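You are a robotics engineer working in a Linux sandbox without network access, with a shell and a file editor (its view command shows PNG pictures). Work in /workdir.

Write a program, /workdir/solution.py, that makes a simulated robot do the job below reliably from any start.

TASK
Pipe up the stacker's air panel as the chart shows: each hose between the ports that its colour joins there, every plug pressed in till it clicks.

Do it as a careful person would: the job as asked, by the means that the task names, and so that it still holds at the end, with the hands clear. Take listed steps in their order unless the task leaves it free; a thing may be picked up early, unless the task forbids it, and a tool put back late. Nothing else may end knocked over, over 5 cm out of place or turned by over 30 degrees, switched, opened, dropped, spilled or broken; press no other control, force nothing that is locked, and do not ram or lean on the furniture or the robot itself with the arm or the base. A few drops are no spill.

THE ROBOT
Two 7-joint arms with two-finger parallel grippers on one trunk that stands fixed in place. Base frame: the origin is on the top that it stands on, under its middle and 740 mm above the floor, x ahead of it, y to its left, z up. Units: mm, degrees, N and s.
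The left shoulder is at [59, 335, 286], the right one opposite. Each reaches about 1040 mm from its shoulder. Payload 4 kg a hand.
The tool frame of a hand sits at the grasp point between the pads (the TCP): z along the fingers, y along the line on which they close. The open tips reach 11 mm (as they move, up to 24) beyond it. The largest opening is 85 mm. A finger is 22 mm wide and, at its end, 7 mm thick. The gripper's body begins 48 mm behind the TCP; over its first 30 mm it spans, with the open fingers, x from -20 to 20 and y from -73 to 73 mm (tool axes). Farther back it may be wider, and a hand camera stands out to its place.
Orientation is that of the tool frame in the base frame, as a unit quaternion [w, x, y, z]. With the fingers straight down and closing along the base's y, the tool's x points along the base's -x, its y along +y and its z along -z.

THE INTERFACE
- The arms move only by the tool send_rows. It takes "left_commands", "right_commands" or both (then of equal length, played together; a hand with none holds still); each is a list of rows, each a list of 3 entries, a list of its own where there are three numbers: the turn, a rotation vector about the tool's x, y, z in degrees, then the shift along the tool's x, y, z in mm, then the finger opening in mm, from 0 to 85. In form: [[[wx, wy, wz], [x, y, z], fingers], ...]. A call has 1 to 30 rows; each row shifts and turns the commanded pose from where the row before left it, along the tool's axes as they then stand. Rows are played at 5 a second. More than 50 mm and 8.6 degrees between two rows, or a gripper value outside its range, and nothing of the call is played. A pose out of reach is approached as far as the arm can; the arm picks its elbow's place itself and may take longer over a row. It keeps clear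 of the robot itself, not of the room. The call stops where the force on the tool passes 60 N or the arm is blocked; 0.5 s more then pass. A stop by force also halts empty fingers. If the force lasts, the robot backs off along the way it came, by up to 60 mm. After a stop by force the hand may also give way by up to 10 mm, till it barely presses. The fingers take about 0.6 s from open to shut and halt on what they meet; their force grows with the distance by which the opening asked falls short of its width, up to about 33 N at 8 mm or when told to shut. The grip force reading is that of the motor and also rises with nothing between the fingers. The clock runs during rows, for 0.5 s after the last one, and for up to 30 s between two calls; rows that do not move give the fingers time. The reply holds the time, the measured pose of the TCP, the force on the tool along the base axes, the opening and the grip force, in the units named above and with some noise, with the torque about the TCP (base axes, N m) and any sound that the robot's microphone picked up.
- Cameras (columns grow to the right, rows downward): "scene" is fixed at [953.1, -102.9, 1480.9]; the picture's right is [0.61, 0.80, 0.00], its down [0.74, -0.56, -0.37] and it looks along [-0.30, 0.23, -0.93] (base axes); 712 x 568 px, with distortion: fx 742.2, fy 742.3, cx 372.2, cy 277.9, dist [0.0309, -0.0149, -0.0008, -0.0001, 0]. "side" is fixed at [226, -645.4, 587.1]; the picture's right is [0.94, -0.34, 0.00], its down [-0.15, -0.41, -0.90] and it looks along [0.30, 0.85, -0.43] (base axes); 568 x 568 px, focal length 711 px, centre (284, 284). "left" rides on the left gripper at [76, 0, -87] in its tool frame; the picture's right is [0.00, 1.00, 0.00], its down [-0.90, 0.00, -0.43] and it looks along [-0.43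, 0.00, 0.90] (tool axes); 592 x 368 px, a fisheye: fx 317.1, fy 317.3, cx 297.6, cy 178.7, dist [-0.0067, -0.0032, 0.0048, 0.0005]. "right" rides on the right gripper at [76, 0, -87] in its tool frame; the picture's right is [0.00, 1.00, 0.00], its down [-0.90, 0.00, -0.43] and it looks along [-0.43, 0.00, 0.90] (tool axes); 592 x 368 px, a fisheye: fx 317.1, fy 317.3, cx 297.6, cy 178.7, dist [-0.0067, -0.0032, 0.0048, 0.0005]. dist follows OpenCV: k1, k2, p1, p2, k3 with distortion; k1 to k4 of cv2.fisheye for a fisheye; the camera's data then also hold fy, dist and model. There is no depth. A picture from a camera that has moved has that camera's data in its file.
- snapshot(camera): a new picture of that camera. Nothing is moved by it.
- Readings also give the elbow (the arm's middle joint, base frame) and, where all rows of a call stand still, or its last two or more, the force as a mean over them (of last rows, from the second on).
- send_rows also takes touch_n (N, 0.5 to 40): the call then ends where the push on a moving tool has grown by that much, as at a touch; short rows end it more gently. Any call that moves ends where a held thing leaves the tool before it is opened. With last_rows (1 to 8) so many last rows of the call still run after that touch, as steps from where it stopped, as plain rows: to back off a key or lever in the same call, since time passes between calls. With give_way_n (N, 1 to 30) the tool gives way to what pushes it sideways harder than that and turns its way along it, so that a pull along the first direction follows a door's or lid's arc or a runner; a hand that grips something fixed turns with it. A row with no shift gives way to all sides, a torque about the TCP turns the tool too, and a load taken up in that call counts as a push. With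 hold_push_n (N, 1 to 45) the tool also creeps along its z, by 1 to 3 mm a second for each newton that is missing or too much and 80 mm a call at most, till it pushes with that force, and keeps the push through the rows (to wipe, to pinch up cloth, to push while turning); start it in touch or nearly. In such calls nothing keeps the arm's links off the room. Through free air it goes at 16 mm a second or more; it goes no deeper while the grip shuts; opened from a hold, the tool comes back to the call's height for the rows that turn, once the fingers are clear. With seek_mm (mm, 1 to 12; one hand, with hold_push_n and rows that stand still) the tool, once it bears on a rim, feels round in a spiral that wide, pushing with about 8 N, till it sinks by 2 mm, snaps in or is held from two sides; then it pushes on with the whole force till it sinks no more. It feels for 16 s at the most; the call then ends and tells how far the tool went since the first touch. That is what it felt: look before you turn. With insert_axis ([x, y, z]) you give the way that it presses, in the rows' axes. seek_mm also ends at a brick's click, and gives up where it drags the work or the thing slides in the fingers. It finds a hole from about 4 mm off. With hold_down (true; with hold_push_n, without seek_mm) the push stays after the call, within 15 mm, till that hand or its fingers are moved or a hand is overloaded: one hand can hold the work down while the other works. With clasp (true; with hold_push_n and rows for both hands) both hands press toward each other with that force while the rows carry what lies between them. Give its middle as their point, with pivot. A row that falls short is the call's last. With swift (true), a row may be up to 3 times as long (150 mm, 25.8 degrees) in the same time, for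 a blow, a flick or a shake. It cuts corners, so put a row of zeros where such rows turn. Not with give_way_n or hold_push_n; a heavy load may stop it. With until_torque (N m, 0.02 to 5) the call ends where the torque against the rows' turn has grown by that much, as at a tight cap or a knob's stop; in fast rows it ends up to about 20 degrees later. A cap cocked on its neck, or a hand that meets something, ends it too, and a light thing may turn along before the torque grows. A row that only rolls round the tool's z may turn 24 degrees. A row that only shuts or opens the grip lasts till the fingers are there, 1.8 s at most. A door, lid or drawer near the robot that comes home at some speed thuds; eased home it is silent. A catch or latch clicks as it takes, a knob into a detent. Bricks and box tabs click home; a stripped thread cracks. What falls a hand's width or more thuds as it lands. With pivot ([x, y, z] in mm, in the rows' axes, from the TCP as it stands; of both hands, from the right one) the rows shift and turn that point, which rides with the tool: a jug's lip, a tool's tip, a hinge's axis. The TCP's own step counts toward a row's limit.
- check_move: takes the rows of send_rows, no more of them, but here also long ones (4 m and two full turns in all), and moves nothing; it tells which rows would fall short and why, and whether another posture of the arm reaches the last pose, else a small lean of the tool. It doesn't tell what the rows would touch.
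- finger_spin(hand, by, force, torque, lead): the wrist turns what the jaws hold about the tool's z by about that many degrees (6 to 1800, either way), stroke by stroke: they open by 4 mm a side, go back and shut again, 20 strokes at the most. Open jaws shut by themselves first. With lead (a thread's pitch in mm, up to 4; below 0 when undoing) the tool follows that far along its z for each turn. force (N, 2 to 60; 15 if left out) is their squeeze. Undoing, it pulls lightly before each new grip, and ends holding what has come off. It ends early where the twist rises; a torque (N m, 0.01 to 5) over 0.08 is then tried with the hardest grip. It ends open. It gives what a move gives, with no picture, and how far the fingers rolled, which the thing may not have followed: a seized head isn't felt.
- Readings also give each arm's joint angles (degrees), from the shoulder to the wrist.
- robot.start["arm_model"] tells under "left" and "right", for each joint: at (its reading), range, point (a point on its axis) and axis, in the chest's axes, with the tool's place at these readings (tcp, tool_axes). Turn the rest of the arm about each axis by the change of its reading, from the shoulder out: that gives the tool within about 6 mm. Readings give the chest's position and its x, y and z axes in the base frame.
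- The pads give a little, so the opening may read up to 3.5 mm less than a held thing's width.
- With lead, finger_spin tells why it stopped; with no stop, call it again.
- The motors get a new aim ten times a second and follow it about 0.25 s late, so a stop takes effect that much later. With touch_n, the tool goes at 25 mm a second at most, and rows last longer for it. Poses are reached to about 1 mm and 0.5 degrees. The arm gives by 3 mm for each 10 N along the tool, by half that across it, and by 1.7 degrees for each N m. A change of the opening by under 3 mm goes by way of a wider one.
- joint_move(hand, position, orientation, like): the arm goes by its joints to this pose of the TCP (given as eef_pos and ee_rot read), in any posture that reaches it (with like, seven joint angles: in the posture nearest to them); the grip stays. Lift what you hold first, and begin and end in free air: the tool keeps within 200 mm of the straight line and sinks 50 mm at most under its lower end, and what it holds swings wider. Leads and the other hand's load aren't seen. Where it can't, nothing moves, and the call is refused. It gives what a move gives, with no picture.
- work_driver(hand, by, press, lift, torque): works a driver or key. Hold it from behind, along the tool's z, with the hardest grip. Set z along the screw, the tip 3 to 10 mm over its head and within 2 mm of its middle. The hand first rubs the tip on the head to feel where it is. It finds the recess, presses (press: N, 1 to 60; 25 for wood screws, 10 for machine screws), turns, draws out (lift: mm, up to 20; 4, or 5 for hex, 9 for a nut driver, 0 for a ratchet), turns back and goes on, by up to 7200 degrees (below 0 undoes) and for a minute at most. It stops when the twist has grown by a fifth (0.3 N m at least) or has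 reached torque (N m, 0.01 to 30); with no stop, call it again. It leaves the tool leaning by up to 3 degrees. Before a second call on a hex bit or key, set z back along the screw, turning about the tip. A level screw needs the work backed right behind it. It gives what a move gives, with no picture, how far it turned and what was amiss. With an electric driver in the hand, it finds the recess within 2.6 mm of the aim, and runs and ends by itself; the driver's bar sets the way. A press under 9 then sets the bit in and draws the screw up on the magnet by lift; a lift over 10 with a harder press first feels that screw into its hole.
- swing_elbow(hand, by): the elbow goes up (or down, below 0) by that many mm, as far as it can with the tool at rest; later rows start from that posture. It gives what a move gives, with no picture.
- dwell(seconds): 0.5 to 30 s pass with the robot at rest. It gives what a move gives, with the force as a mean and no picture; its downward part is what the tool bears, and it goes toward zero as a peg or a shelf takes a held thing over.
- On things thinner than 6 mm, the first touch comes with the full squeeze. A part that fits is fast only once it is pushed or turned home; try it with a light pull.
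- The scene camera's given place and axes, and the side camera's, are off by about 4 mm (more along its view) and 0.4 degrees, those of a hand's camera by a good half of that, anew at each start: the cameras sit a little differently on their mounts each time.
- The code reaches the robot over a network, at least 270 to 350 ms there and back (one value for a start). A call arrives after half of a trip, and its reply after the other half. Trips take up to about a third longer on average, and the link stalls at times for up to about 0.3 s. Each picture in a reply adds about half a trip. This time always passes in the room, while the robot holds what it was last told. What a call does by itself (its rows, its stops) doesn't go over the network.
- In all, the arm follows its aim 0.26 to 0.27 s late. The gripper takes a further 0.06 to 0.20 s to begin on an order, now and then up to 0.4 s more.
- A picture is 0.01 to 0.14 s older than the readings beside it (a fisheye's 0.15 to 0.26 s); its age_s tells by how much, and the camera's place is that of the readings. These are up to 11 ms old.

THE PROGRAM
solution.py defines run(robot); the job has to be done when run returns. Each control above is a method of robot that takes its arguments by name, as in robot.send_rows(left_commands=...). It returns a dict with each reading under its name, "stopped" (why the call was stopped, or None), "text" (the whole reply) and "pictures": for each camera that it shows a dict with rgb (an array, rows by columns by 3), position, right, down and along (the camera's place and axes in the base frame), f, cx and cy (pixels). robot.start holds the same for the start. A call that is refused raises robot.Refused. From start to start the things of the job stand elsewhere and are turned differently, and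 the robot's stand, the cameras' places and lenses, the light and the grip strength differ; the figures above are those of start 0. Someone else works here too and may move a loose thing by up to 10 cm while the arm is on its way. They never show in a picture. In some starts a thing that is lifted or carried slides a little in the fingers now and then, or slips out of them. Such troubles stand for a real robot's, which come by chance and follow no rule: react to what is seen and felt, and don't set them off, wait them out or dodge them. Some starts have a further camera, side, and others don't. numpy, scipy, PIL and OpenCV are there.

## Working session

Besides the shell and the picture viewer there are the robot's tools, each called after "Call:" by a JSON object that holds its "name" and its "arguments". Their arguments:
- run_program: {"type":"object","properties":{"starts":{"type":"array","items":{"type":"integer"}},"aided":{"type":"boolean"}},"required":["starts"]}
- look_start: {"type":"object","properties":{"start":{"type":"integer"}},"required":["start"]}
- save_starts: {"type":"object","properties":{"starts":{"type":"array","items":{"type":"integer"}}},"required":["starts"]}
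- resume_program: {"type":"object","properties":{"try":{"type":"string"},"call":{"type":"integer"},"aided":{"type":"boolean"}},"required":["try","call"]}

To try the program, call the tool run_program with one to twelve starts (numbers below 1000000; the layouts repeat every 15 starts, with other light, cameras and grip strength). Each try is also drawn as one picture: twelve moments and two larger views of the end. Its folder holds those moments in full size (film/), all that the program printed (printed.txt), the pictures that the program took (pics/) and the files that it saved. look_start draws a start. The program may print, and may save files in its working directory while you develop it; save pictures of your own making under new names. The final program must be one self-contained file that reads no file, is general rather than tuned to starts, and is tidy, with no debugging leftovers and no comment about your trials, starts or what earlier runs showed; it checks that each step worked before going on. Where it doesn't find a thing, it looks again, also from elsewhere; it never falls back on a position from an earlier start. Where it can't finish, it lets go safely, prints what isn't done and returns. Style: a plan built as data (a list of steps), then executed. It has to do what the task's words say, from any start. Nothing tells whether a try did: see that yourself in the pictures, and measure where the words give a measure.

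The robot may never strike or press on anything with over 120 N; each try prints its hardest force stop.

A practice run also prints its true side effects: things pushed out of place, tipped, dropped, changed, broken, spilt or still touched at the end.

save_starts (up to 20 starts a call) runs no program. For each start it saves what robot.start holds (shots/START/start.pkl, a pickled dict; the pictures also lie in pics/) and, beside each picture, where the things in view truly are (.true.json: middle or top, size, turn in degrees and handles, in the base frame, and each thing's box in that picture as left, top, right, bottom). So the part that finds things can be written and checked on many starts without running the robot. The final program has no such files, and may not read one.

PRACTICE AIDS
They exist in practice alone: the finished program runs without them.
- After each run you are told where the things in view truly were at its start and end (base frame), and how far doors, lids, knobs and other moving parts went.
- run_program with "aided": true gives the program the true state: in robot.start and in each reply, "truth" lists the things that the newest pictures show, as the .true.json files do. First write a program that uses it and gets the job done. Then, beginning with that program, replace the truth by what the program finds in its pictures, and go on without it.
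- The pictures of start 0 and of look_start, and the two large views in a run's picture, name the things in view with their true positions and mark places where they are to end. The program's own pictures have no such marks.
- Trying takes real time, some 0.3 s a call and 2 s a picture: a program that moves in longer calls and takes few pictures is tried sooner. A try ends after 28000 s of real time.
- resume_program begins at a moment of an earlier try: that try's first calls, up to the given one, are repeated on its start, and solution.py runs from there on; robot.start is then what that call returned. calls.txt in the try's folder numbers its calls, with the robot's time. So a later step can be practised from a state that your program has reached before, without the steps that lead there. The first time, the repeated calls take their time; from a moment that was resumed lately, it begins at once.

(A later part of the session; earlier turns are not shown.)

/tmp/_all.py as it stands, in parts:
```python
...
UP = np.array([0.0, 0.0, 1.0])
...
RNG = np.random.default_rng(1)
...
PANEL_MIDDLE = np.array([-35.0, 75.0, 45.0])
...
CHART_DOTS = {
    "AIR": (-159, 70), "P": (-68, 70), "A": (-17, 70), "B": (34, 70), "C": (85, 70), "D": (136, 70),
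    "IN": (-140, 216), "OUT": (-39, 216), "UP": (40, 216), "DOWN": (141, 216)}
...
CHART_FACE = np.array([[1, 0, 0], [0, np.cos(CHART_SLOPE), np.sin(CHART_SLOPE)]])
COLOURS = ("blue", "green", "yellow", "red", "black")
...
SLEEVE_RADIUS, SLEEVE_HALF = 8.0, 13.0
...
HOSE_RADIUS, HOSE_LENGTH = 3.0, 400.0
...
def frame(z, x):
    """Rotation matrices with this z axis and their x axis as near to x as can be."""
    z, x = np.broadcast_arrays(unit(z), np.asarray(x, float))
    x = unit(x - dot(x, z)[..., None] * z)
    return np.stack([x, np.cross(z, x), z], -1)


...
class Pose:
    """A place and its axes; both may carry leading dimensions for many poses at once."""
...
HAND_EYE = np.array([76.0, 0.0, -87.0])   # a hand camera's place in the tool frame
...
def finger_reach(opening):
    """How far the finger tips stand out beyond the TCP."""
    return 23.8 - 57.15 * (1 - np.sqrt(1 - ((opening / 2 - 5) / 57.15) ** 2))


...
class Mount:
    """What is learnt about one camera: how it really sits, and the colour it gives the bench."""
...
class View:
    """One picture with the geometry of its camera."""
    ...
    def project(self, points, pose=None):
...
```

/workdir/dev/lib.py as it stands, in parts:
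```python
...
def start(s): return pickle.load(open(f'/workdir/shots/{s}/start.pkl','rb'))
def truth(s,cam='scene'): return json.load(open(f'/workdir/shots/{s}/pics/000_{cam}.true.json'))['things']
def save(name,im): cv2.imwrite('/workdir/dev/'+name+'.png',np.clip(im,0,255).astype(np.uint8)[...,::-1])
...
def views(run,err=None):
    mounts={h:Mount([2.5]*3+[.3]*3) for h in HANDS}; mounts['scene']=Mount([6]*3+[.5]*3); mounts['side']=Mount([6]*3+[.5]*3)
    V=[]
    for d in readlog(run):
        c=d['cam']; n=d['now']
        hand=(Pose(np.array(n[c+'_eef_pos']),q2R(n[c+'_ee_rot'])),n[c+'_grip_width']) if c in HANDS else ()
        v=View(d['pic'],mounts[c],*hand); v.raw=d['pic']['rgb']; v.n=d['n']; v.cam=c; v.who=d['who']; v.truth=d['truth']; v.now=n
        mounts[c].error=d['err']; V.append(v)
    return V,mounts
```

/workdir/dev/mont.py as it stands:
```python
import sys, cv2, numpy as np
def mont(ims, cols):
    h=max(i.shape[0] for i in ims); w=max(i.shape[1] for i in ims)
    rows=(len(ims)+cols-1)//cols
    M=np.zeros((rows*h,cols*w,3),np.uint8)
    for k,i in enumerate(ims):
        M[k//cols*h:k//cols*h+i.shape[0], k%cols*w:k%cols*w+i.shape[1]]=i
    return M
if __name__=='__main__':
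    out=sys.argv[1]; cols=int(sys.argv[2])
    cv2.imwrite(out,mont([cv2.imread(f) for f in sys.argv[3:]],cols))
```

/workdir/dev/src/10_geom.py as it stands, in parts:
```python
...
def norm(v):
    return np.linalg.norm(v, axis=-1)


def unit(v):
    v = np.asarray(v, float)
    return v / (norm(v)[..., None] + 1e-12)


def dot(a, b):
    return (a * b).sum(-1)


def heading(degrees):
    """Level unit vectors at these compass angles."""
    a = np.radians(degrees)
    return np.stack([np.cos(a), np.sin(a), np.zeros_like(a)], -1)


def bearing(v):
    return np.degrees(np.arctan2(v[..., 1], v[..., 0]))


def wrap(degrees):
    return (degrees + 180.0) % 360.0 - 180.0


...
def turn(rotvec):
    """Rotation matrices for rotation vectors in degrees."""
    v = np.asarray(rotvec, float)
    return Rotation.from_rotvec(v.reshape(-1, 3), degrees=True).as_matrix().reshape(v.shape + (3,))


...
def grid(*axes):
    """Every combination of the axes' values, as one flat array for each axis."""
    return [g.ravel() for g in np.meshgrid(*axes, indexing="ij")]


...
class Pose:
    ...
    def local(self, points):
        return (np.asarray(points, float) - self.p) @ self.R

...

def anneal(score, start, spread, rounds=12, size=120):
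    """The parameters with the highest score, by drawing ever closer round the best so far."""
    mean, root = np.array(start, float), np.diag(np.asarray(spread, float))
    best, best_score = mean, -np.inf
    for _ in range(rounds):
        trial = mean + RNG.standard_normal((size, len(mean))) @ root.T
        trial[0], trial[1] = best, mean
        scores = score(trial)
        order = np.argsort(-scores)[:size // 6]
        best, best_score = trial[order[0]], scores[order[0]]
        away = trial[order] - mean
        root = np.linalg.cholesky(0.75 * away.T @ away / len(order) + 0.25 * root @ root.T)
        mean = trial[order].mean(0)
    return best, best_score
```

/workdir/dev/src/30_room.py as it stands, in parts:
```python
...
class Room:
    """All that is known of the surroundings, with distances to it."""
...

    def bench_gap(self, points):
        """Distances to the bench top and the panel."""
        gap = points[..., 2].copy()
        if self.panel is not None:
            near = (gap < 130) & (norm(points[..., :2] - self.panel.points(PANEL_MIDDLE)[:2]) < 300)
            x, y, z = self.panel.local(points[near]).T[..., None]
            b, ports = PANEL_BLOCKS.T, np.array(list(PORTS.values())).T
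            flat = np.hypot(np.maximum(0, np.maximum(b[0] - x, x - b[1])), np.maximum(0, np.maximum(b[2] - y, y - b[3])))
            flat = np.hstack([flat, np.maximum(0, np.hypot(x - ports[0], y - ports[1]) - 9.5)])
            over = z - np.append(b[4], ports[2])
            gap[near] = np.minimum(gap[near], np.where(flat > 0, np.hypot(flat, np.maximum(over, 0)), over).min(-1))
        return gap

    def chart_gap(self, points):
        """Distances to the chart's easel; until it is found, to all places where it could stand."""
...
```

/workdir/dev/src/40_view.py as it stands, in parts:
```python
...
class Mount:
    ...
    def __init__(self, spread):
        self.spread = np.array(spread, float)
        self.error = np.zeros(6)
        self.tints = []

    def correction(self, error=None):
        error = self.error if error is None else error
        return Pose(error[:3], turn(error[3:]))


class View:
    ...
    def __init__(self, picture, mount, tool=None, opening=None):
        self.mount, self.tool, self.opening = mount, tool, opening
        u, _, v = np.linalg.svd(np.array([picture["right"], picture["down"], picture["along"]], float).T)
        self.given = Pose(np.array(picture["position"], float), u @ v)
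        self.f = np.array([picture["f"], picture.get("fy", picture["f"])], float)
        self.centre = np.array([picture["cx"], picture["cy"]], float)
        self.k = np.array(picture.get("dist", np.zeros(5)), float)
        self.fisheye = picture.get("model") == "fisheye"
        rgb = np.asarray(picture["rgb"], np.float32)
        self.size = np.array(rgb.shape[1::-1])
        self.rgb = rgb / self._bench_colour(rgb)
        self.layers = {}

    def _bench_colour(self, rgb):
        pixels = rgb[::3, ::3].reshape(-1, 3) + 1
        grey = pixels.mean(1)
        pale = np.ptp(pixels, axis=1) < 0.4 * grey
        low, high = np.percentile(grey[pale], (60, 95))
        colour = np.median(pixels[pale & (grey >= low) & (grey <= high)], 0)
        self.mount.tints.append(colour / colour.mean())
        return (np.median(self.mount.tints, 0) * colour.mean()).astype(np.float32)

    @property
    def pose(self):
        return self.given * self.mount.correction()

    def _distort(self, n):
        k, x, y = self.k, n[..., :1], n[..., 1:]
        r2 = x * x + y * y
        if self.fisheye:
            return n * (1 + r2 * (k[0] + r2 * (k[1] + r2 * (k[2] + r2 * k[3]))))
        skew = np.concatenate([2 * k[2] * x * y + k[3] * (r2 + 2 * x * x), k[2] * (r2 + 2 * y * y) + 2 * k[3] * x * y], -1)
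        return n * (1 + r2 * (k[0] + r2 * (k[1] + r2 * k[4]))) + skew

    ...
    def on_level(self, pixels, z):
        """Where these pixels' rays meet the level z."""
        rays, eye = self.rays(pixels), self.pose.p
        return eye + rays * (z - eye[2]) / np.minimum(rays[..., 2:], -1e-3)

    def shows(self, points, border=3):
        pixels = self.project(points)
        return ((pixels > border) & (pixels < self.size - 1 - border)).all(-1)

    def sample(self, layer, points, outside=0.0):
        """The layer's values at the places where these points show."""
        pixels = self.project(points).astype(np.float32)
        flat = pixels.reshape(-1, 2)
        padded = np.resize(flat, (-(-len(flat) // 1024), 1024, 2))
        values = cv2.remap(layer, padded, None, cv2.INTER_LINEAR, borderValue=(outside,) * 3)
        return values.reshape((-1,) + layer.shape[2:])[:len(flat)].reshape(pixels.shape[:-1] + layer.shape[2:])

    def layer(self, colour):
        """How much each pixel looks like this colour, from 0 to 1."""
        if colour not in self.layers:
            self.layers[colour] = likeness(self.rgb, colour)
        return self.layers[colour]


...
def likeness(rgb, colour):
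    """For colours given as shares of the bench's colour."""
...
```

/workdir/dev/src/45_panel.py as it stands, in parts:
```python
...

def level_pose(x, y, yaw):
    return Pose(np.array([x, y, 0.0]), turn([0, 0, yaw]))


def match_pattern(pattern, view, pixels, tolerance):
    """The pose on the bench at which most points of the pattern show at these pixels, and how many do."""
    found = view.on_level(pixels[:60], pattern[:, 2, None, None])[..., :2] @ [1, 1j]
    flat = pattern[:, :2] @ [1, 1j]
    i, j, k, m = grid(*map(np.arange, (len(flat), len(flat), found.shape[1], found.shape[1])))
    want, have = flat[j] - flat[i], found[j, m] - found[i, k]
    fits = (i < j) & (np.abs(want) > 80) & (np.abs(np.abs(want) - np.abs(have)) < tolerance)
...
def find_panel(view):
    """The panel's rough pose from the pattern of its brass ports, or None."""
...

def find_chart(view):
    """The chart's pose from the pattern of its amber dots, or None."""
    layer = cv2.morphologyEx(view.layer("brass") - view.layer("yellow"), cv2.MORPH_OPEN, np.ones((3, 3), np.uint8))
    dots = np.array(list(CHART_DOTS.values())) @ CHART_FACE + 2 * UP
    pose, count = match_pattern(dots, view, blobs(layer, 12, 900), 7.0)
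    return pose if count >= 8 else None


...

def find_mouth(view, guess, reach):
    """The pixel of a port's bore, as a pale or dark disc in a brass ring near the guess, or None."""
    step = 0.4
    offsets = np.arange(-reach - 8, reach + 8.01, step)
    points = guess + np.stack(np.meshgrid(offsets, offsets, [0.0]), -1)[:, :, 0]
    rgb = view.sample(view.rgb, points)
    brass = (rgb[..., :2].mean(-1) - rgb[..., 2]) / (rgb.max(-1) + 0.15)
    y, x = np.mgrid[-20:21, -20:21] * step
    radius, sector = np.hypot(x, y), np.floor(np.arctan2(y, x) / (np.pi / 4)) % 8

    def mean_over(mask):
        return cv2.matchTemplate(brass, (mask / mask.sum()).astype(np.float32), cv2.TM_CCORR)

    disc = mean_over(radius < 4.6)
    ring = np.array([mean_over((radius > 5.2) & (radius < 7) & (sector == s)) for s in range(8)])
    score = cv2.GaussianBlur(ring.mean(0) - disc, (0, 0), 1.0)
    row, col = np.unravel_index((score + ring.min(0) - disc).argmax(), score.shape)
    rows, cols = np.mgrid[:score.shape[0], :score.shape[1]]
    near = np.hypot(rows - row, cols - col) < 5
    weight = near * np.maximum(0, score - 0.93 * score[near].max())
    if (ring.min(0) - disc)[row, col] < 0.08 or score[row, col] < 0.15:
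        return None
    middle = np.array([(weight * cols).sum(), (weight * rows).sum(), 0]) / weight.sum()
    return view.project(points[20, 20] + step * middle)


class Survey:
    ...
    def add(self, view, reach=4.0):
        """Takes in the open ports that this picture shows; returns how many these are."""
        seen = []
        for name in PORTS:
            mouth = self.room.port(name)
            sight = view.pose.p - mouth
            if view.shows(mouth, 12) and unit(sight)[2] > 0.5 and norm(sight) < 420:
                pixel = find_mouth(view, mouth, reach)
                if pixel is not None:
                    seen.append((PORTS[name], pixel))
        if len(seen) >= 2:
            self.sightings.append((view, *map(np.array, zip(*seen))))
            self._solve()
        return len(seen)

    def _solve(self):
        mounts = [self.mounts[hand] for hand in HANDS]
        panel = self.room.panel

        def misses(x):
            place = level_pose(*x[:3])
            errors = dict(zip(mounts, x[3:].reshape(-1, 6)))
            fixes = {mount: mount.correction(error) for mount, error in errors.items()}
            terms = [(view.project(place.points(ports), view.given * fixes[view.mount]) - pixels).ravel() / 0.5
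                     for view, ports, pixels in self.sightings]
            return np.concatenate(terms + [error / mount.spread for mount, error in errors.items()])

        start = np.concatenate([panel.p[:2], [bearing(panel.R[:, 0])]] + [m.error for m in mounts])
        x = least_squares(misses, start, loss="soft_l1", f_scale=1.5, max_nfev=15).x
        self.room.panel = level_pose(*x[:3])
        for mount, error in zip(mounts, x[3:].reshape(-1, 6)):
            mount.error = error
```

```bash
cd /workdir/runs && python3 ../dev/mont.py /workdir/dev/m1.png 3 003_start0/pics/004_right.png 003_start0/pics/008_right.png 003_start0/pics/012_right.png 003_start0/pics/016_right.png 003_start0/pics/020_right.png 003_start0/pics/025_right.png 005_start0/pics/039_right.png 005_start0/pics/042_right.png 005_start0/pics/044_right.png 005_start0/pics/047_right.png 005_start0/pics/055_right.png 005_start0/pics/074_right.png; python3 ../dev/mont.py /workdir/dev/m2.png 4 003_start0/pics/017_side.png 003_start0/pics/021_side.png 005_start0/pics/051_side.png 005_start0/pics/075_side.png
```

```text
(no output)
```

View /workdir/dev/m1.png

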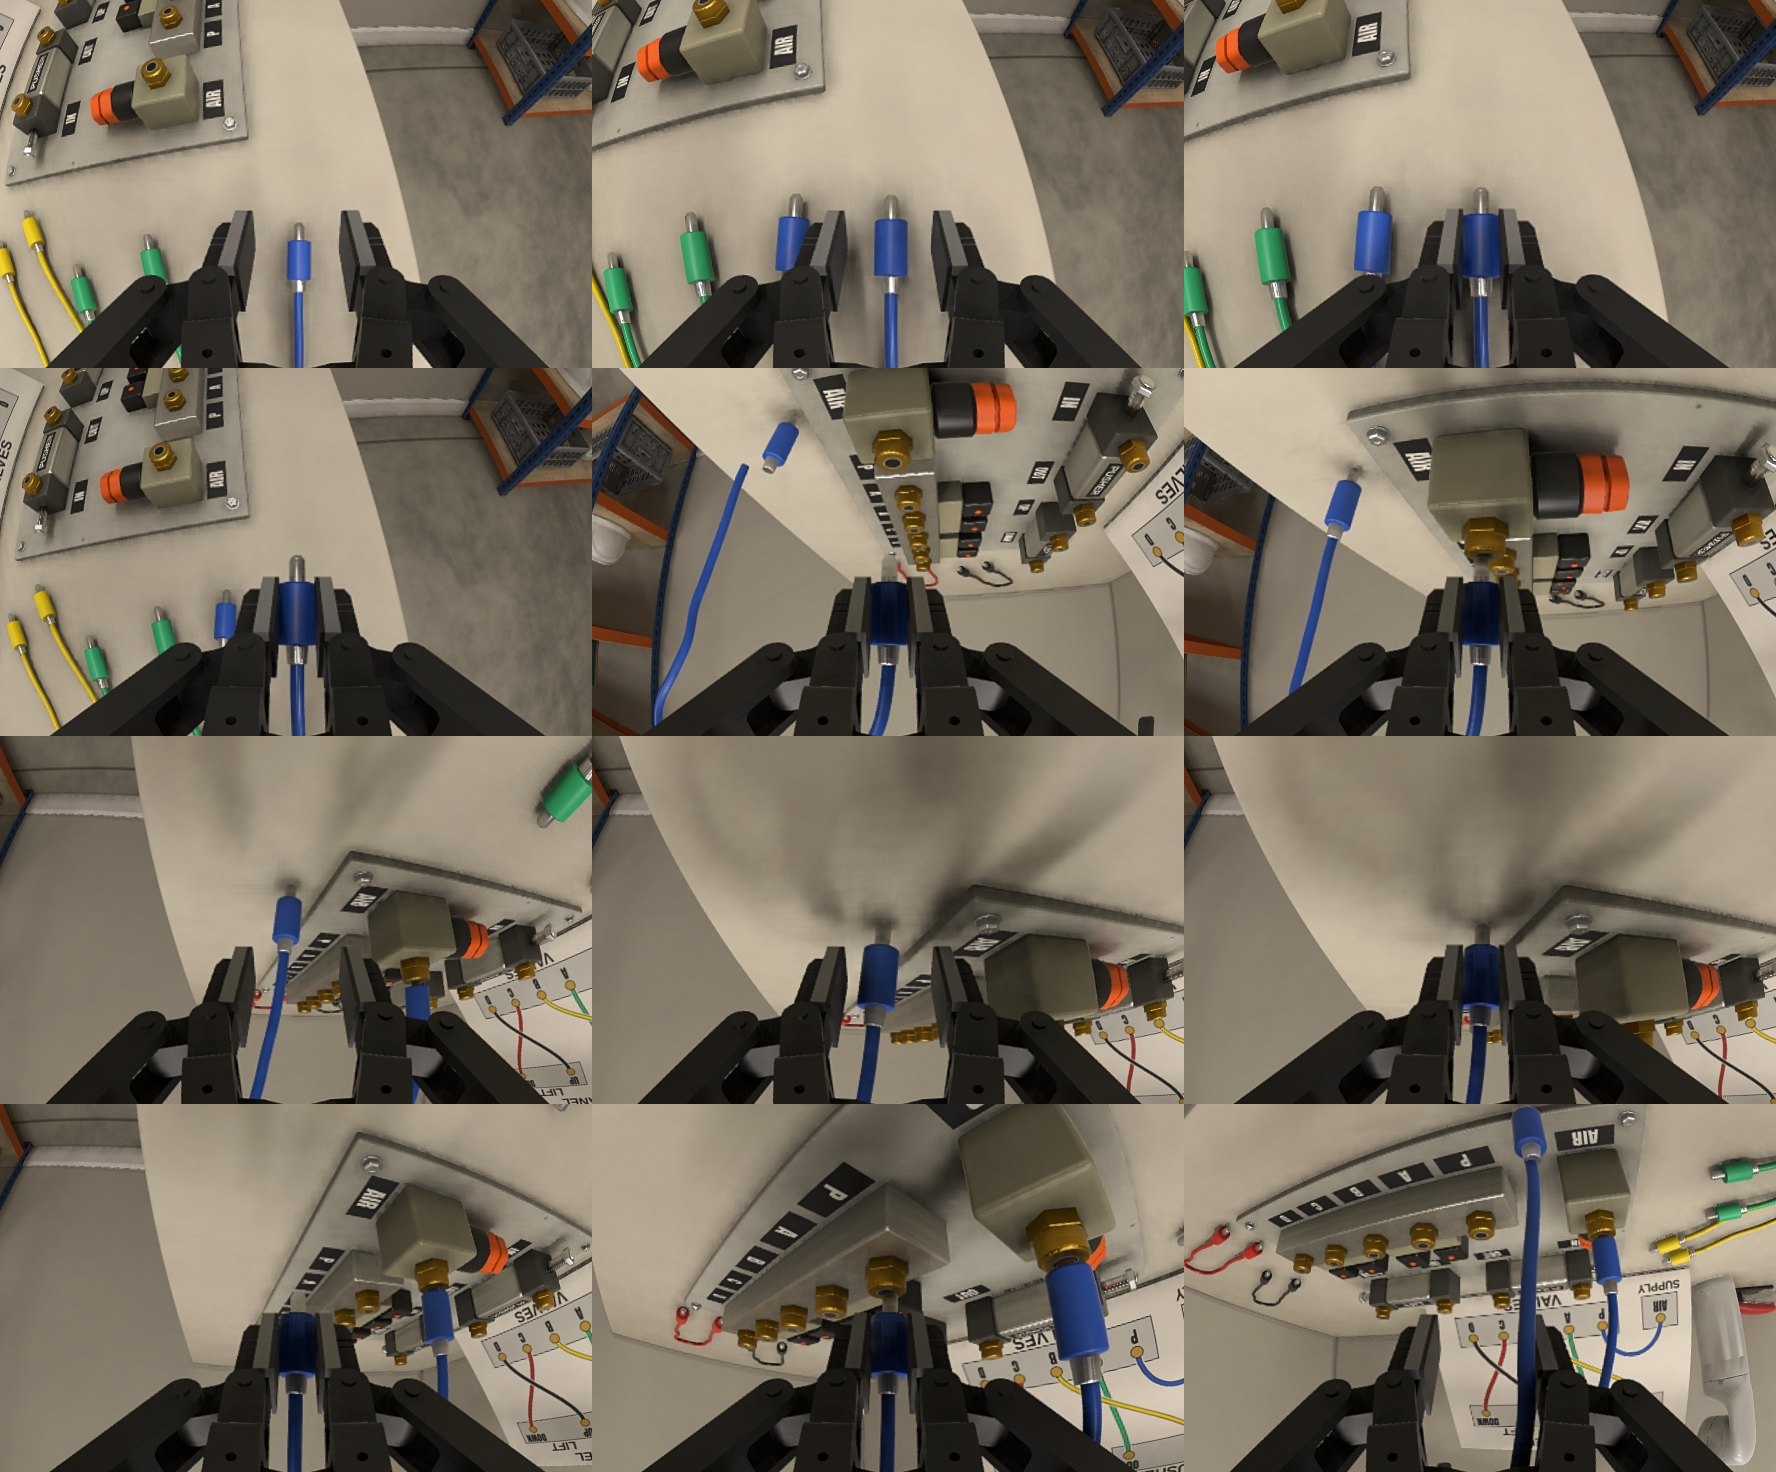

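View /workdir/dev/m2.png

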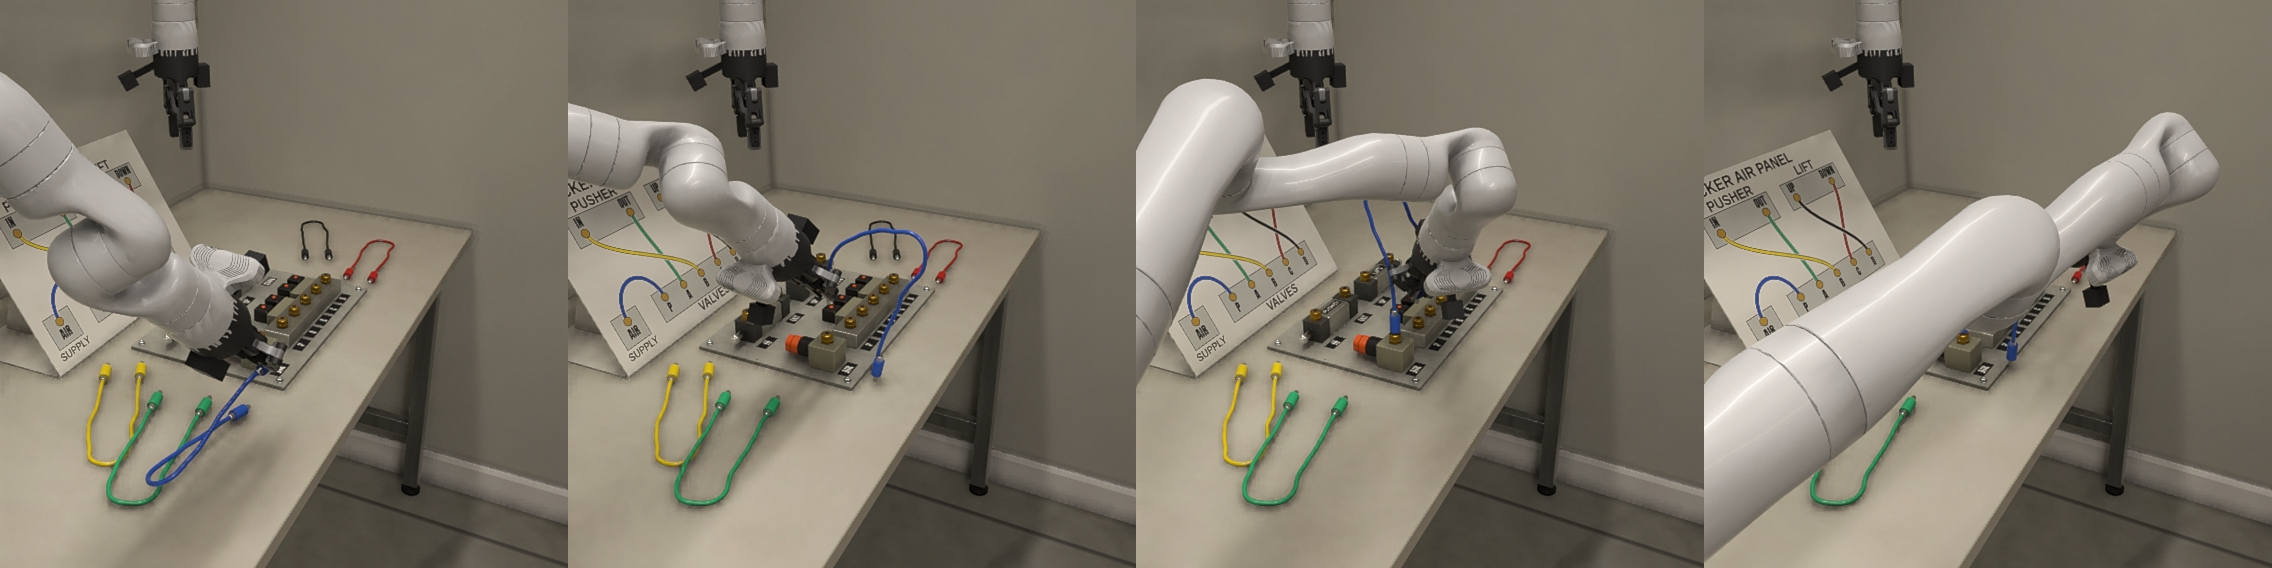

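```bash
cd /workdir/dev && cat > t7.py <<'EOF'
from lib import *
def hand_boxes(opening):
    h, tip = opening / 2, finger_reach(opening)
    return [((11.5,h-.3,tip+.5),(11.5,h+8,tip+.5),(11.5,h-.3,tip-38),(11.5,h+14,tip-38),(11.5,h+13,tip-12)),
            ((14,h+3,tip-36),(14,h+20,tip-30),(14,h+33,tip-42),(14,h+30,tip-56),(14,h+2,tip-52)),
            ((20,h+2,tip-38),(20,h+16,tip-38),(20,6,-84),(20,22,-84)),
            ((14,h+22,tip-42),(14,h+38,tip-48),(14,h/2+56,-84),(14,h/2+36,-84))]
import json
ims=[]
V,m=views('006_start6'); todo=[(V[3].raw,V[3],85.2)]
for f,w in (('003_start0/pics/008_right',36),('003_start0/pics/020_right',16),('005_start0/pics/074_right',50)):
    P=json.load(open(f'/workdir/runs/{f}.json')); P['rgb']=cv2.imread(f'/workdir/runs/{f}.png')[...,::-1].copy()
    todo.append((P['rgb'],View(P,Mount([1]*6)),w))
for raw,v,w in todo:
    cam=Pose(HAND_EYE+(0 if w<80 else 0),np.array([[0,1,0],[-.9,0,-.43],[-.43,0,.9]]).T); cam.R=frame(cam.R[:,2],cam.R[:,0])
    cam=cam*Pose(np.array([1.7,2,-1.5]) if w>80 else np.zeros(3),np.eye(3))
    im=cv2.resize(np.clip(raw*1.6,0,255).astype(np.uint8),None,fx=1.5,fy=1.5)
    for box in hand_boxes(w):
        for s in (1,-1):
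            pts=np.array([(x*sx,y*s,z) for x,y,z in box for sx in (1,-1)])
            px=(v.project(pts,cam)*1.5).astype(np.int32)
            cv2.polylines(im,[cv2.convexHull(px)],True,(255,0,255),1)
    ims.append(im[240:])
save('m1',mont(ims,2))
EOF
python3 t7.py
```

```text
(no output)
```

View /workdir/dev/m1.png

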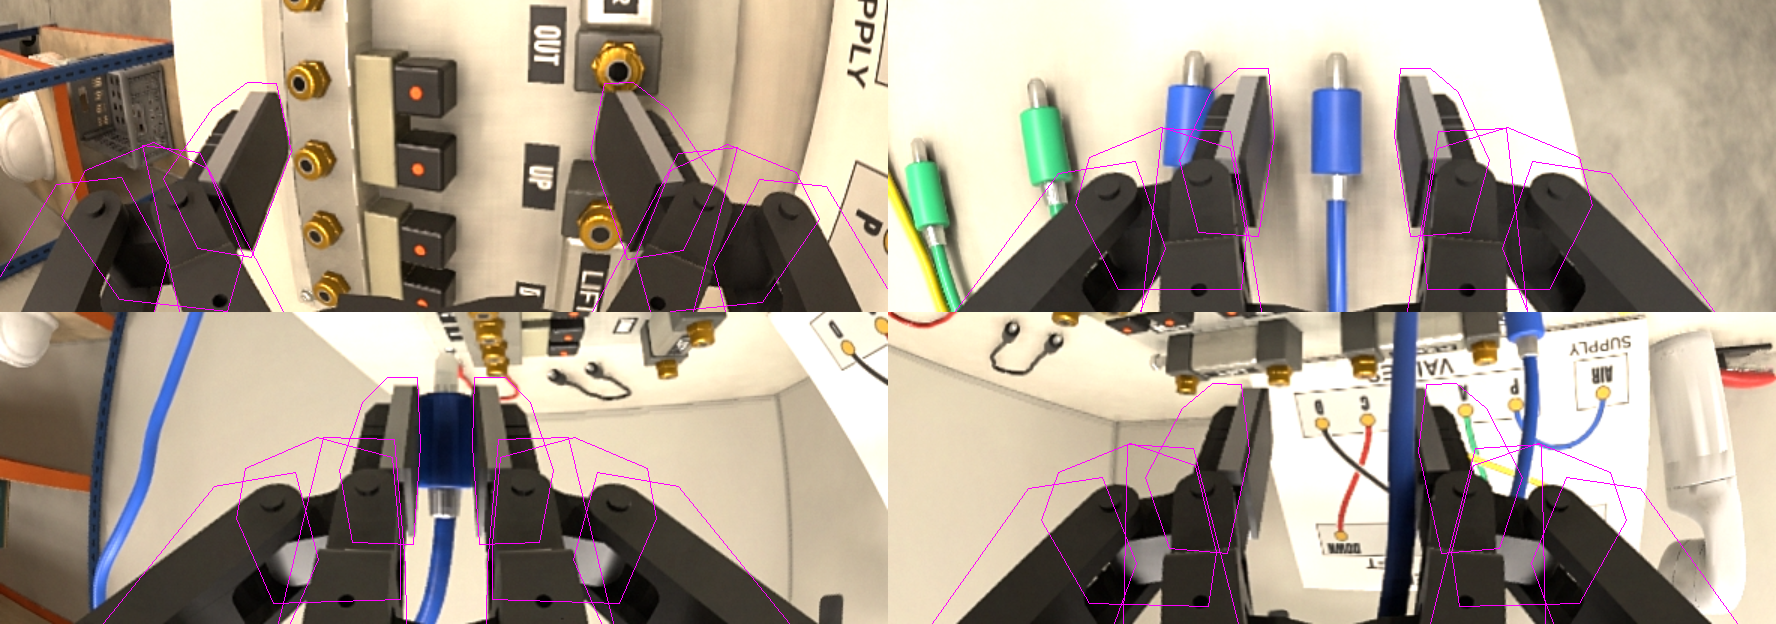

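```bash
cd /workdir/dev && python3 - <<'EOF'
import re
p='src/40_view.py'; s=open(p).read()
s=s.replace('''        self.rgb = rgb / self._bench_colour(rgb)
        self.layers = {}
''','''        self.rgb = rgb / self._bench_colour(rgb)
        self.layers = {}
        self.free = self._past_fingers()
''')
s=s.replace('''    @property
    def pose(self):
        return self.given * self.mount.correction()
''','''    def _past_fingers(self):
        """One where the picture shows the room, zero where it shows the hand that carries the camera."""
        free = np.ones(self.rgb.shape[:2], np.float32)
        if self.tool is not None:
            h, tip = self.opening / 2, finger_reach(self.opening)
            parts = ([(11, h, tip), (11, h + 8, tip), (11, h, tip - 38), (11, h + 15, tip - 38), (11, h + 12, tip - 14)],
                     [(20, h + 2, tip - 40), (14, h + 38, tip - 48), (14, h / 2 + 56, -84), (20, 6, -84)],
                     [(30, 0, -70), (30, 30, -70), (30, 0, -80), (30, 30, -80)])
            for corners, side in itertools.product(parts, (1, -1)):
                points = self.tool.points([(x * s, y * side, z) for x, y, z in corners for s in (1, -1)])
                cv2.fillConvexPoly(free, cv2.convexHull(self.project(points).round().astype(np.int32)), 0)
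        return free

    @property
    def pose(self):
        return self.given * self.mount.correction
''')
s=s.replace('''        self.error = np.zeros(6)
        self.tints = []

    def correction(self, error=None):
        error = self.error if error is None else error
        return Pose(error[:3], turn(error[3:]))
''','''        self.tints = []
        self.learn(np.zeros(6))

    def learn(self, error):
        self.error, self.correction = error, small_pose(error)
''')
s=s.replace('''    def shows(self, points, border=3):
        pixels = self.project(points)
        return ((pixels > border) & (pixels < self.size - 1 - border)).all(-1)

    def sample(self, layer, points, outside=0.0):
        """The layer's values at the places where these points show."""
        pixels = self.project(points).astype(np.float32)
        flat = pixels.reshape(-1, 2)
        padded = np.resize(flat, (-(-len(flat) // 1024), 1024, 2))
        values = cv2.remap(layer, padded, None, cv2.INTER_LINEAR, borderValue=(outside,) * 3)
        return values.reshape((-1,) + layer.shape[2:])[:len(flat)].reshape(pixels.shape[:-1] + layer.shape[2:])
''','''    def shows(self, points):
        return self.sample(self.free, points) > 0.99

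    def sample(self, layer, points):
        """The layer's values at the places where these points show; zero outside the picture."""
        pixels = self.project(points).astype(np.float32)
        flat = pixels.reshape(-1, 2)
        values = cv2.remap(layer, np.resize(flat, (-(-len(flat) // 1024), 1024, 2)), None, cv2.INTER_LINEAR)
        return values.reshape((-1,) + layer.shape[2:])[:len(flat)].reshape(pixels.shape[:-1] + layer.shape[2:])

    def pixel_size(self, points):
        """How many mm a pixel spans at these points."""
        return norm(points - self.given.p) / self.f[0]
''')
s=s.replace('''            self.layers[colour] = likeness(self.rgb, colour)''','''            self.layers[colour] = likeness(self.rgb, colour) * self.free''')
s=s.replace('''        self.size = np.array(rgb.shape[1::-1])
''','')
s+='''def peaks(layer, radius, least, most=60):
    """The pixels, strongest first, at which a layer shows a round patch of about this radius."""
    patch = cv2.GaussianBlur(layer, (0, 0), 0.6 * radius) - cv2.GaussianBlur(layer, (0, 0), 1.5 * radius)
    size = 2 * int(np.ceil(radius)) + 1
    rows, cols = np.nonzero((patch >= cv2.dilate(patch, np.ones((size, size), np.uint8))) & (patch > least))
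    return np.stack([cols, rows], -1)[np.argsort(-patch[rows, cols])[:most]].astype(float)


'''
open(p,'w').write(s)

p='src/10_geom.py'; s=open(p).read()
s=s.replace('''def anneal(''','''def level_pose(x, y, yaw):
    return Pose(np.array([x, y, 0.0]), turn([0, 0, yaw]))


def small_pose(six):
    """The pose for a shift followed by a rotation vector."""
    return Pose(six[:3], turn(six[3:]))


def anneal(''')
open(p,'w').write(s)

p='src/45_panel.py'; s=open(p).read()
s=s.replace('''def level_pose(x, y, yaw):
    return Pose(np.array([x, y, 0.0]), turn([0, 0, yaw]))


''','')
a=s.index('def find_chart'); b=s.index('def find_mouth')
s=s[:a]+'''def chart_dots(offsets=(0, 0)):
    return (np.array(list(CHART_DOTS.values()))[:, None] + np.reshape(offsets, (-1, 2))) @ CHART_FACE + 2 * UP


def find_chart(view, distance):
    """The chart's pose from the pattern of its amber dots, or None."""
    pixels = peaks(view.layer("brass"), 6.0 * view.f[0] / distance, 0.15, 45)
    pose, count = match_pattern(chart_dots()[:, 0], view, pixels, 7.0)
    return pose if count >= 7 else None


def read_chart(view, chart):
    """{port: colour} for the dots in plain view, from the colour of the line that leaves each."""
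    radius, angle = grid(np.arange(11, 19, 2), np.arange(0, 360, 6))
    colours = {}
    for name, ring in zip(CHART_DOTS, chart_dots(radius[:, None] * heading(angle)[:, :2])):
        points = chart.points(ring)
        strength = {c: np.sort(view.sample(view.layer(c), points))[-10:].mean() for c in COLOURS}
        strength["black"] = min(strength["black"], 0.4)  # a dot's name is black too
        colour = max(strength, key=strength.get)
        if strength[colour] > 0.3 and view.shows(points).all():
            colours[name] = colour
    return colours


'''+s[b:]
s=s.replace("view.shows(mouth, 12) and","view.shows(mouth + 9 * heading(np.arange(0, 360, 60))).all() and")
s=s.replace("mount.correction(error) for","small_pose(error) for").replace("            mount.error = error","            mount.learn(error)")
open(p,'w').write(s)
s=open('lib.py').read().replace("mounts[c].error=d['err']","mounts[c].learn(d['err'])"); open('lib.py','w').write(s)
EOF
cat > src/50_plugs.py <<'EOF'
# ---------------------------------------------------------------- finding the plugs

@dataclass(eq=False)
class Plug:
    """A plug by the middle of its sleeve and its axis toward the nipple."""
    colour: str
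    middle: np.ndarray
    axis: np.ndarray
    match: float = 0.0
    port: str = None  # where it is seated

    def at(self, along):
        return self.middle + np.multiply.outer(along, self.axis)

    @property
    def lying(self):
        return abs(self.axis[2]) < 0.5


def plug_match(view, colour, middles, axes):
    """How well plugs at these places explain a picture, up to about 1; what is hidden counts for nothing."""
    sight = unit(middles - view.pose.p)
    facing = dot(sight, axes)[:, None, None]
    side = unit(np.cross(axes, sight))[:, None]
    depth = np.cross(axes[:, None], side)
    ahead = np.cross(sight[:, None], side)
    step = np.maximum(1.3, 1.1 * view.pixel_size(middles))[:, None, None]

    # The sleeve's outline: its two sides, and its ends where nipple and ferrule leave them free.
    along, across = (v[:, None] for v in grid([-9.5, -3.0, 3.0, 9.5], [-1.0, 1.0]))
    outline = [along * axes[:, None] + SLEEVE_RADIUS * across * side]
    outward = [across * side]
    end, across = (v[:, None] for v in grid([-1.0, 1.0], [-0.8, -0.7, 0.7, 0.8]))
    bulge = end * np.sqrt(1 - across ** 2) * np.sign(facing)
    outline.append(end * SLEEVE_HALF * axes[:, None] + SLEEVE_RADIUS * (across * side + bulge * depth))
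    outward.append(-end * ahead)
    outline, outward = middles[:, None] + np.concatenate(outline, 1), np.concatenate(outward, 1)

    hose = middles[:, None] - np.array([27.0, 33.0, 39.0])[:, None] * axes[:, None]
    front = middles[:, None] + np.array([21.0, 27.0, 33.0])[:, None] * axes[:, None]
    core = middles[:, None] + np.array([-8.0, 0.0, 8.0])[:, None] * axes[:, None]
    flank = (HOSE_RADIUS + 2.5 + step) * side
    inside = np.concatenate([outline - step * outward, hose, hose, core], 1)
    outside = np.concatenate([outline + step * outward, hose + flank, hose - flank, front], 1)
    weight = np.repeat([0.6 / 16, 0.2 / 6, 0.2 / 3], [16, 6, 3])
    values = view.sample(np.dstack([view.layer(colour), view.free]), np.stack([inside, outside]))
    return ((values[0, ..., 0] - values[1, ..., 0]) * values[..., 1].min(0)) @ weight


def total_match(views, colour, middles, axes):
    return np.mean([plug_match(view, colour, middles, axes) for view in views], 0)


def fit_lying(views, plug, height, mm=3.0, degrees=8.0):
    """The plug that lies flat at this height near the given one and explains the pictures best."""
    def unpack(x):
        return np.insert(x[..., :2], 2, height, -1), heading(x[..., 2])

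    x, match = anneal(lambda x: total_match(views, plug.colour, *unpack(x)),
                      [*plug.middle[:2], bearing(plug.axis)], [mm, mm, degrees], 9, 60)
    return Plug(plug.colour, *unpack(x), match)


def fit_free(views, plug, mm=4.0, degrees=10.0):
    """The same for a plug at any height and slope."""
    R = frame(plug.axis, RNG.standard_normal(3))

    def unpack(x):
        return plug.middle + x[..., :3], unit(np.insert(np.radians(x[..., 3:]), 2, 1.0, -1) @ R.T)

    x, match = anneal(lambda x: total_match(views, plug.colour, *unpack(x)), np.zeros(5), [mm] * 3 + [degrees] * 2, 16)
    return Plug(plug.colour, *unpack(x), match)


def distinct(plugs, apart=14.0):
    """The best matching plugs first, without those that would be inside a better one."""
    kept = []
    for plug in sorted(plugs, key=lambda p: -p.match):
        if all(norm(plug.middle - other.middle) > apart for other in kept):
            kept.append(plug)
    return kept


def spot_lying(view, colour, room, most=6):
    """The plugs that seem to lie on the bench in one picture, the likeliest first."""
    size = abs(view.pose.p[2]) / view.f[0] * 1.15
    pixels = peaks(view.layer(colour), SLEEVE_RADIUS / size, 0.1, 150)
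    middles = view.on_level(pixels, SLEEVE_RADIUS)
    middles = middles[room.in_reach(middles)]
    if not len(middles):
        return []
    index, yaw, along = grid(np.arange(len(middles)), np.arange(0, 360, 15), [-4, 0, 4])
    middles, axes = middles[index] + along[:, None] * heading(yaw), heading(yaw)
    match = plug_match(view, colour, middles, axes)
    rough = distinct([Plug(colour, middles[i], axes[i], match[i]) for i in np.argsort(-match)[:200]])
    return distinct([fit_lying([view], plug, SLEEVE_RADIUS) for plug in rough[:most]])


EOF
cat >> src/30_room.py <<'EOF'
EOF
python3 - <<'EOF'
p='/workdir/dev/src/30_room.py'; s=open(p).read()
s=s.replace('''    def bench_gap(self, points):''','''    def in_reach(self, points):
        """Whether a plug at these places would be on the bench, within reach and not inside anything."""
        x, y, _ = np.moveaxis(self.panel.local(points), -1, 0)
        inside = (y > -200) & (np.maximum(x, y) < self.WALL_DISTANCE) & (norm(points) < 1200)
        return inside & (self.bench_gap(points + 6 * UP) > 4) & (self.chart is None or self.chart_gap(points) > 0)

    def bench_gap(self, points):''')
open(p,'w').write(s)
EOF
cat > t8.py <<'EOF'
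from lib import *
for s in (0,9,6,13):
    V,m=views(f'006_start{s}'); v=V[1]
    c=find_chart(v,370); print(s,c and (c.p,bearing(c.R[:,0])),c and read_chart(v,c))
def tplugs(T,col): return [t for t in T if t['name']==col+' hose plug']
for s in range(20):
    S=start(s); v=View(S['pictures']['scene'],Mount([1]*6)); room=Room(); room.panel=find_panel(v); T=truth(s)
    t0=time.time(); out=[]
    for col in COLOURS:
        P=spot_lying(v,col,room); tp=tplugs(T,col); o=[]
        for p in P[:3]:
            t=min(tp,key=lambda t:norm(t['centre']-p.middle)); d=norm(t['centre']-p.middle); a=wrap(bearing(p.axis)-t['yaw']+90)
            o.append(f"{p.match:.2f}"+(f"({d:.0f},{min(abs(a),abs(wrap(a+180))):.0f}{'' if (p.axis@(room.panel.points(PANEL_MIDDLE)-p.middle))>0 else 'R'})" if d<20 else 'x'))
        out.append(col[:3]+f'{len(tp)} '+' '.join(o))
    print(s,' | '.join(out),'%.1fs'%(time.time()-t0))
EOF
python3 t8.py
```

```text
0 (array([357.76, 456.84,   0.  ]), np.float64(46.40867091075823)) {'AIR': 'blue', 'P': 'blue', 'A': 'green', 'B': 'yellow', 'C': 'red', 'D': 'black', 'IN': 'yellow', 'OUT': 'green', 'UP': 'black', 'DOWN': 'red'}
9 (array([ 19.04, 597.09,   0.  ]), np.float64(87.818914255226)) {'AIR': 'blue', 'P': 'blue', 'A': 'green', 'B': 'yellow', 'IN': 'yellow', 'OUT': 'green', 'UP': 'black', 'DOWN': 'red'}
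6 (array([526.78, 547.54,   0.  ]), np.float64(42.011246699657555)) {'AIR': 'blue', 'P': 'blue', 'A': 'green', 'B': 'yellow', 'C': 'red', 'IN': 'yellow', 'OUT': 'green', 'UP': 'black', 'DOWN': 'red'}
13 (array([  7.01, 636.61,   0.  ]), np.float64(94.77155763752279)) {'AIR': 'blue', 'P': 'blue', 'A': 'green', 'B': 'yellow', 'C': 'red', 'D': 'black', 'IN': 'yellow', 'OUT': 'green'}
0 blu2 0.54(8,0) 0.54(8,1) 0.39x | gre2 0.59(11,0) 0.53(9,0) 0.45x | yel2 0.51(9,2) 0.48(11,2) 0.38x | red2 0.57(11,1) 0.56(6,1) 0.43x | bla2 0.59(12,1) 0.55(6,1) 0.51x 1.4s
1 blu2 0.51(10,1) 0.50(10,1) 0.44x | gre2 0.57(15,0) 0.48(8,2) 0.47x | yel2 0.47(6,4) 0.47(5,3) 0.42x | red2 0.57(12,1) 0.54(11,1) 0.49x | bla2 0.59x 0.53(11,0) 0.51(12,0) 1.0s
2 blu2 0.62(7,1) 0.60(7,1) 0.47x | gre2 0.62(8,2) 0.62(8,2) 0.47x | yel2 0.55(9,4) 0.51x 0.49x | red2 0.66(15,2) 0.65(9,1) 0.46x | bla2 0.65(14,2) 0.61x 0.59x 1.0s
3 blu2 0.56(11,0) 0.55(12,0) 0.45x | gre2 0.63(8,1) 0.62(7,2) 0.47x | yel2 0.61(9,2) 0.52(14,1) 0.48x | red2 0.60(7,2) 0.59(7,2) 0.48x | bla2 0.54(14,1) 0.52x 0.50x 0.9s
4 blu2 0.55(4,1) 0.53(4,1) 0.43x | gre2 0.57(5,0) 0.55(4,0) 0.40x | yel2 0.48(4,1) 0.46(5,1) 0.38x | red2 0.56(4,1) 0.55(5,0) 0.38x | bla2 0.58(7,1) 0.57(9,0) 0.57x 0.9s
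5 blu2 0.55(8,2) 0.53(7,0) 0.39x | gre2 0.51x 0.50x 0.49(9,1) | yel2 0.49(8,1) 0.49(7,1) 0.31x | red2 0.53x 0.53x 0.41x | bla2 0.57x 0.55x 0.49x 0.9s
6 blu2 0.60(11,0) 0.60(11,1) 0.44x | gre2 0.62(12,2) 0.59(13,1) 0.43x | yel2 0.51(13,2) 0.46x 0.44x | red2 0.62(16,0) 0.62(16,2) 0.47x | bla2 0.64(16,0) 0.64(16,0) 0.57x 1.2s
7 blu2 0.59(2,0) 0.58(3,2) 0.46x | gre2 0.58(3,1) 0.57(2,1) 0.45x | yel2 0.53(3,2) 0.52(3,2) 0.43x | red2 0.54(8,0) 0.53(8,0) 0.43x | bla2 0.64(9,1) 0.62(9,0) 0.45x 0.8s
8 blu2 0.54(17,1) 0.53(18,0) 0.40x | gre2 0.58(17,2) 0.55(17,0) 0.44x | yel2 0.50(17,4) 0.47(18,1) 0.42x | red2 0.54(4,1) 0.50(10,2) 0.48x | bla2 0.61x 0.61x 0.54(2,0) 0.9s
9 blu2 0.62(12,0) 0.62(13,2) 0.47x | gre2 0.63(14,1) 0.62(13,0) 0.47x | yel2 0.57(17,3) 0.55(16,3) 0.52x | red2 0.49x 0.46x 0.45x | bla2 0.67(19,3) 0.62(20,0) 0.61x 1.0s
10 blu2 0.54(5,2) 0.54(3,3) 0.50x | gre2 0.59(7,0) 0.51(3,1) 0.41x | yel2 0.51(6,3) 0.49(5,1) 0.46x | red2 0.56(5,1) 0.56(4,1) 0.48x | bla2 0.62x 0.58x 0.56(11,2) 0.7s
11 blu2 0.57(13,0) 0.53(4,1) 0.44x | gre2 0.52x 0.50(4,1) 0.46x | yel2 0.51(11,3) 0.47(4,2) 0.42x | red2 0.63(8,0) 0.60(8,1) 0.48x | bla2 0.61x 0.60x 0.51(4,1) 0.8s
12 blu2 0.56(13,1) 0.53(13,0) 0.47x | gre2 0.55(4,0) 0.54(13,1) 0.47x | yel2 0.50(5,3) 0.48(14,2) 0.44x | red2 0.60(19,2) 0.59(19,0) 0.47x | bla2 0.57(19,2) 0.57(19,1) 0.51x 0.9s
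13 blu2 0.57(2,1) 0.57(3,1) 0.44x | gre2 0.57(2,0) 0.56(1,2) 0.45x | yel2 0.50(1,1) 0.49(1,1) 0.42x | red2 0.58(10,2) 0.56(4,1) 0.46x | bla2 0.63(7,3) 0.62(7,2) 0.49x 0.8s
14 blu2 0.55(13,1) 0.51x 0.50(13,2) | gre2 0.55(13,0) 0.55(14,0) 0.43x | yel2 0.50(13,2) 0.48(14,1) 0.44x | red2 0.59(14,0) 0.58(14,0) 0.44x | bla2 0.62(13,0) 0.61(12,1) 0.53x 0.8s
15 blu2 0.52(10,1) 0.50(11,1) 0.45x | gre2 0.49(12,1) 0.48(11,1) 0.43x | yel2 0.45(15,2) 0.39(10,2) 0.36x | red2 0.51(7,2) 0.49x 0.48x | bla2 0.59x 0.57(10,0) 0.56(11,0) 0.7s
16 blu2 0.62(4,1) 0.62(5,1) 0.48x | gre2 0.63(4,2) 0.60(2,1) 0.51x | yel2 0.60(3,0) 0.59(3,1) 0.49x | red2 0.64(0,0) 0.63(2,2) 0.48x | bla2 0.66(2,2) 0.60(1,3) 0.51x 0.8s
17 blu2 0.56(7,0) 0.56(7,0) 0.46x | gre2 0.52(13,1) 0.50(8,0) 0.42x | yel2 0.51(16,1) 0.47(7,1) 0.36x | red2 0.59(2,1) 0.51(8,1) 0.40x | bla2 0.59(1,1) 0.56(1,1) 0.43x 0.8s
18 blu2 0.50(7,1) 0.49(8,0) 0.43x | gre2 0.52(15,0) 0.50(15,1) 0.32x | yel2 0.50(13,0) 0.50(14,3) 0.33x | red2 0.54x 0.53(6,0) 0.52(6,0) | bla2 0.55(3,0) 0.51(4,0) 0.49x 1.3s
19 blu2 0.57(13,0) 0.55(13,0) 0.42x | gre2 0.57(17,0) 0.54(13,1) 0.43x | yel2 0.51(18,0) 0.50(14,1) 0.40x | red2 0.60(16,0) 0.54(11,1) 0.45x | bla2 0.60(18,1) 0.54x 0.52(11,2) 0.9s
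```

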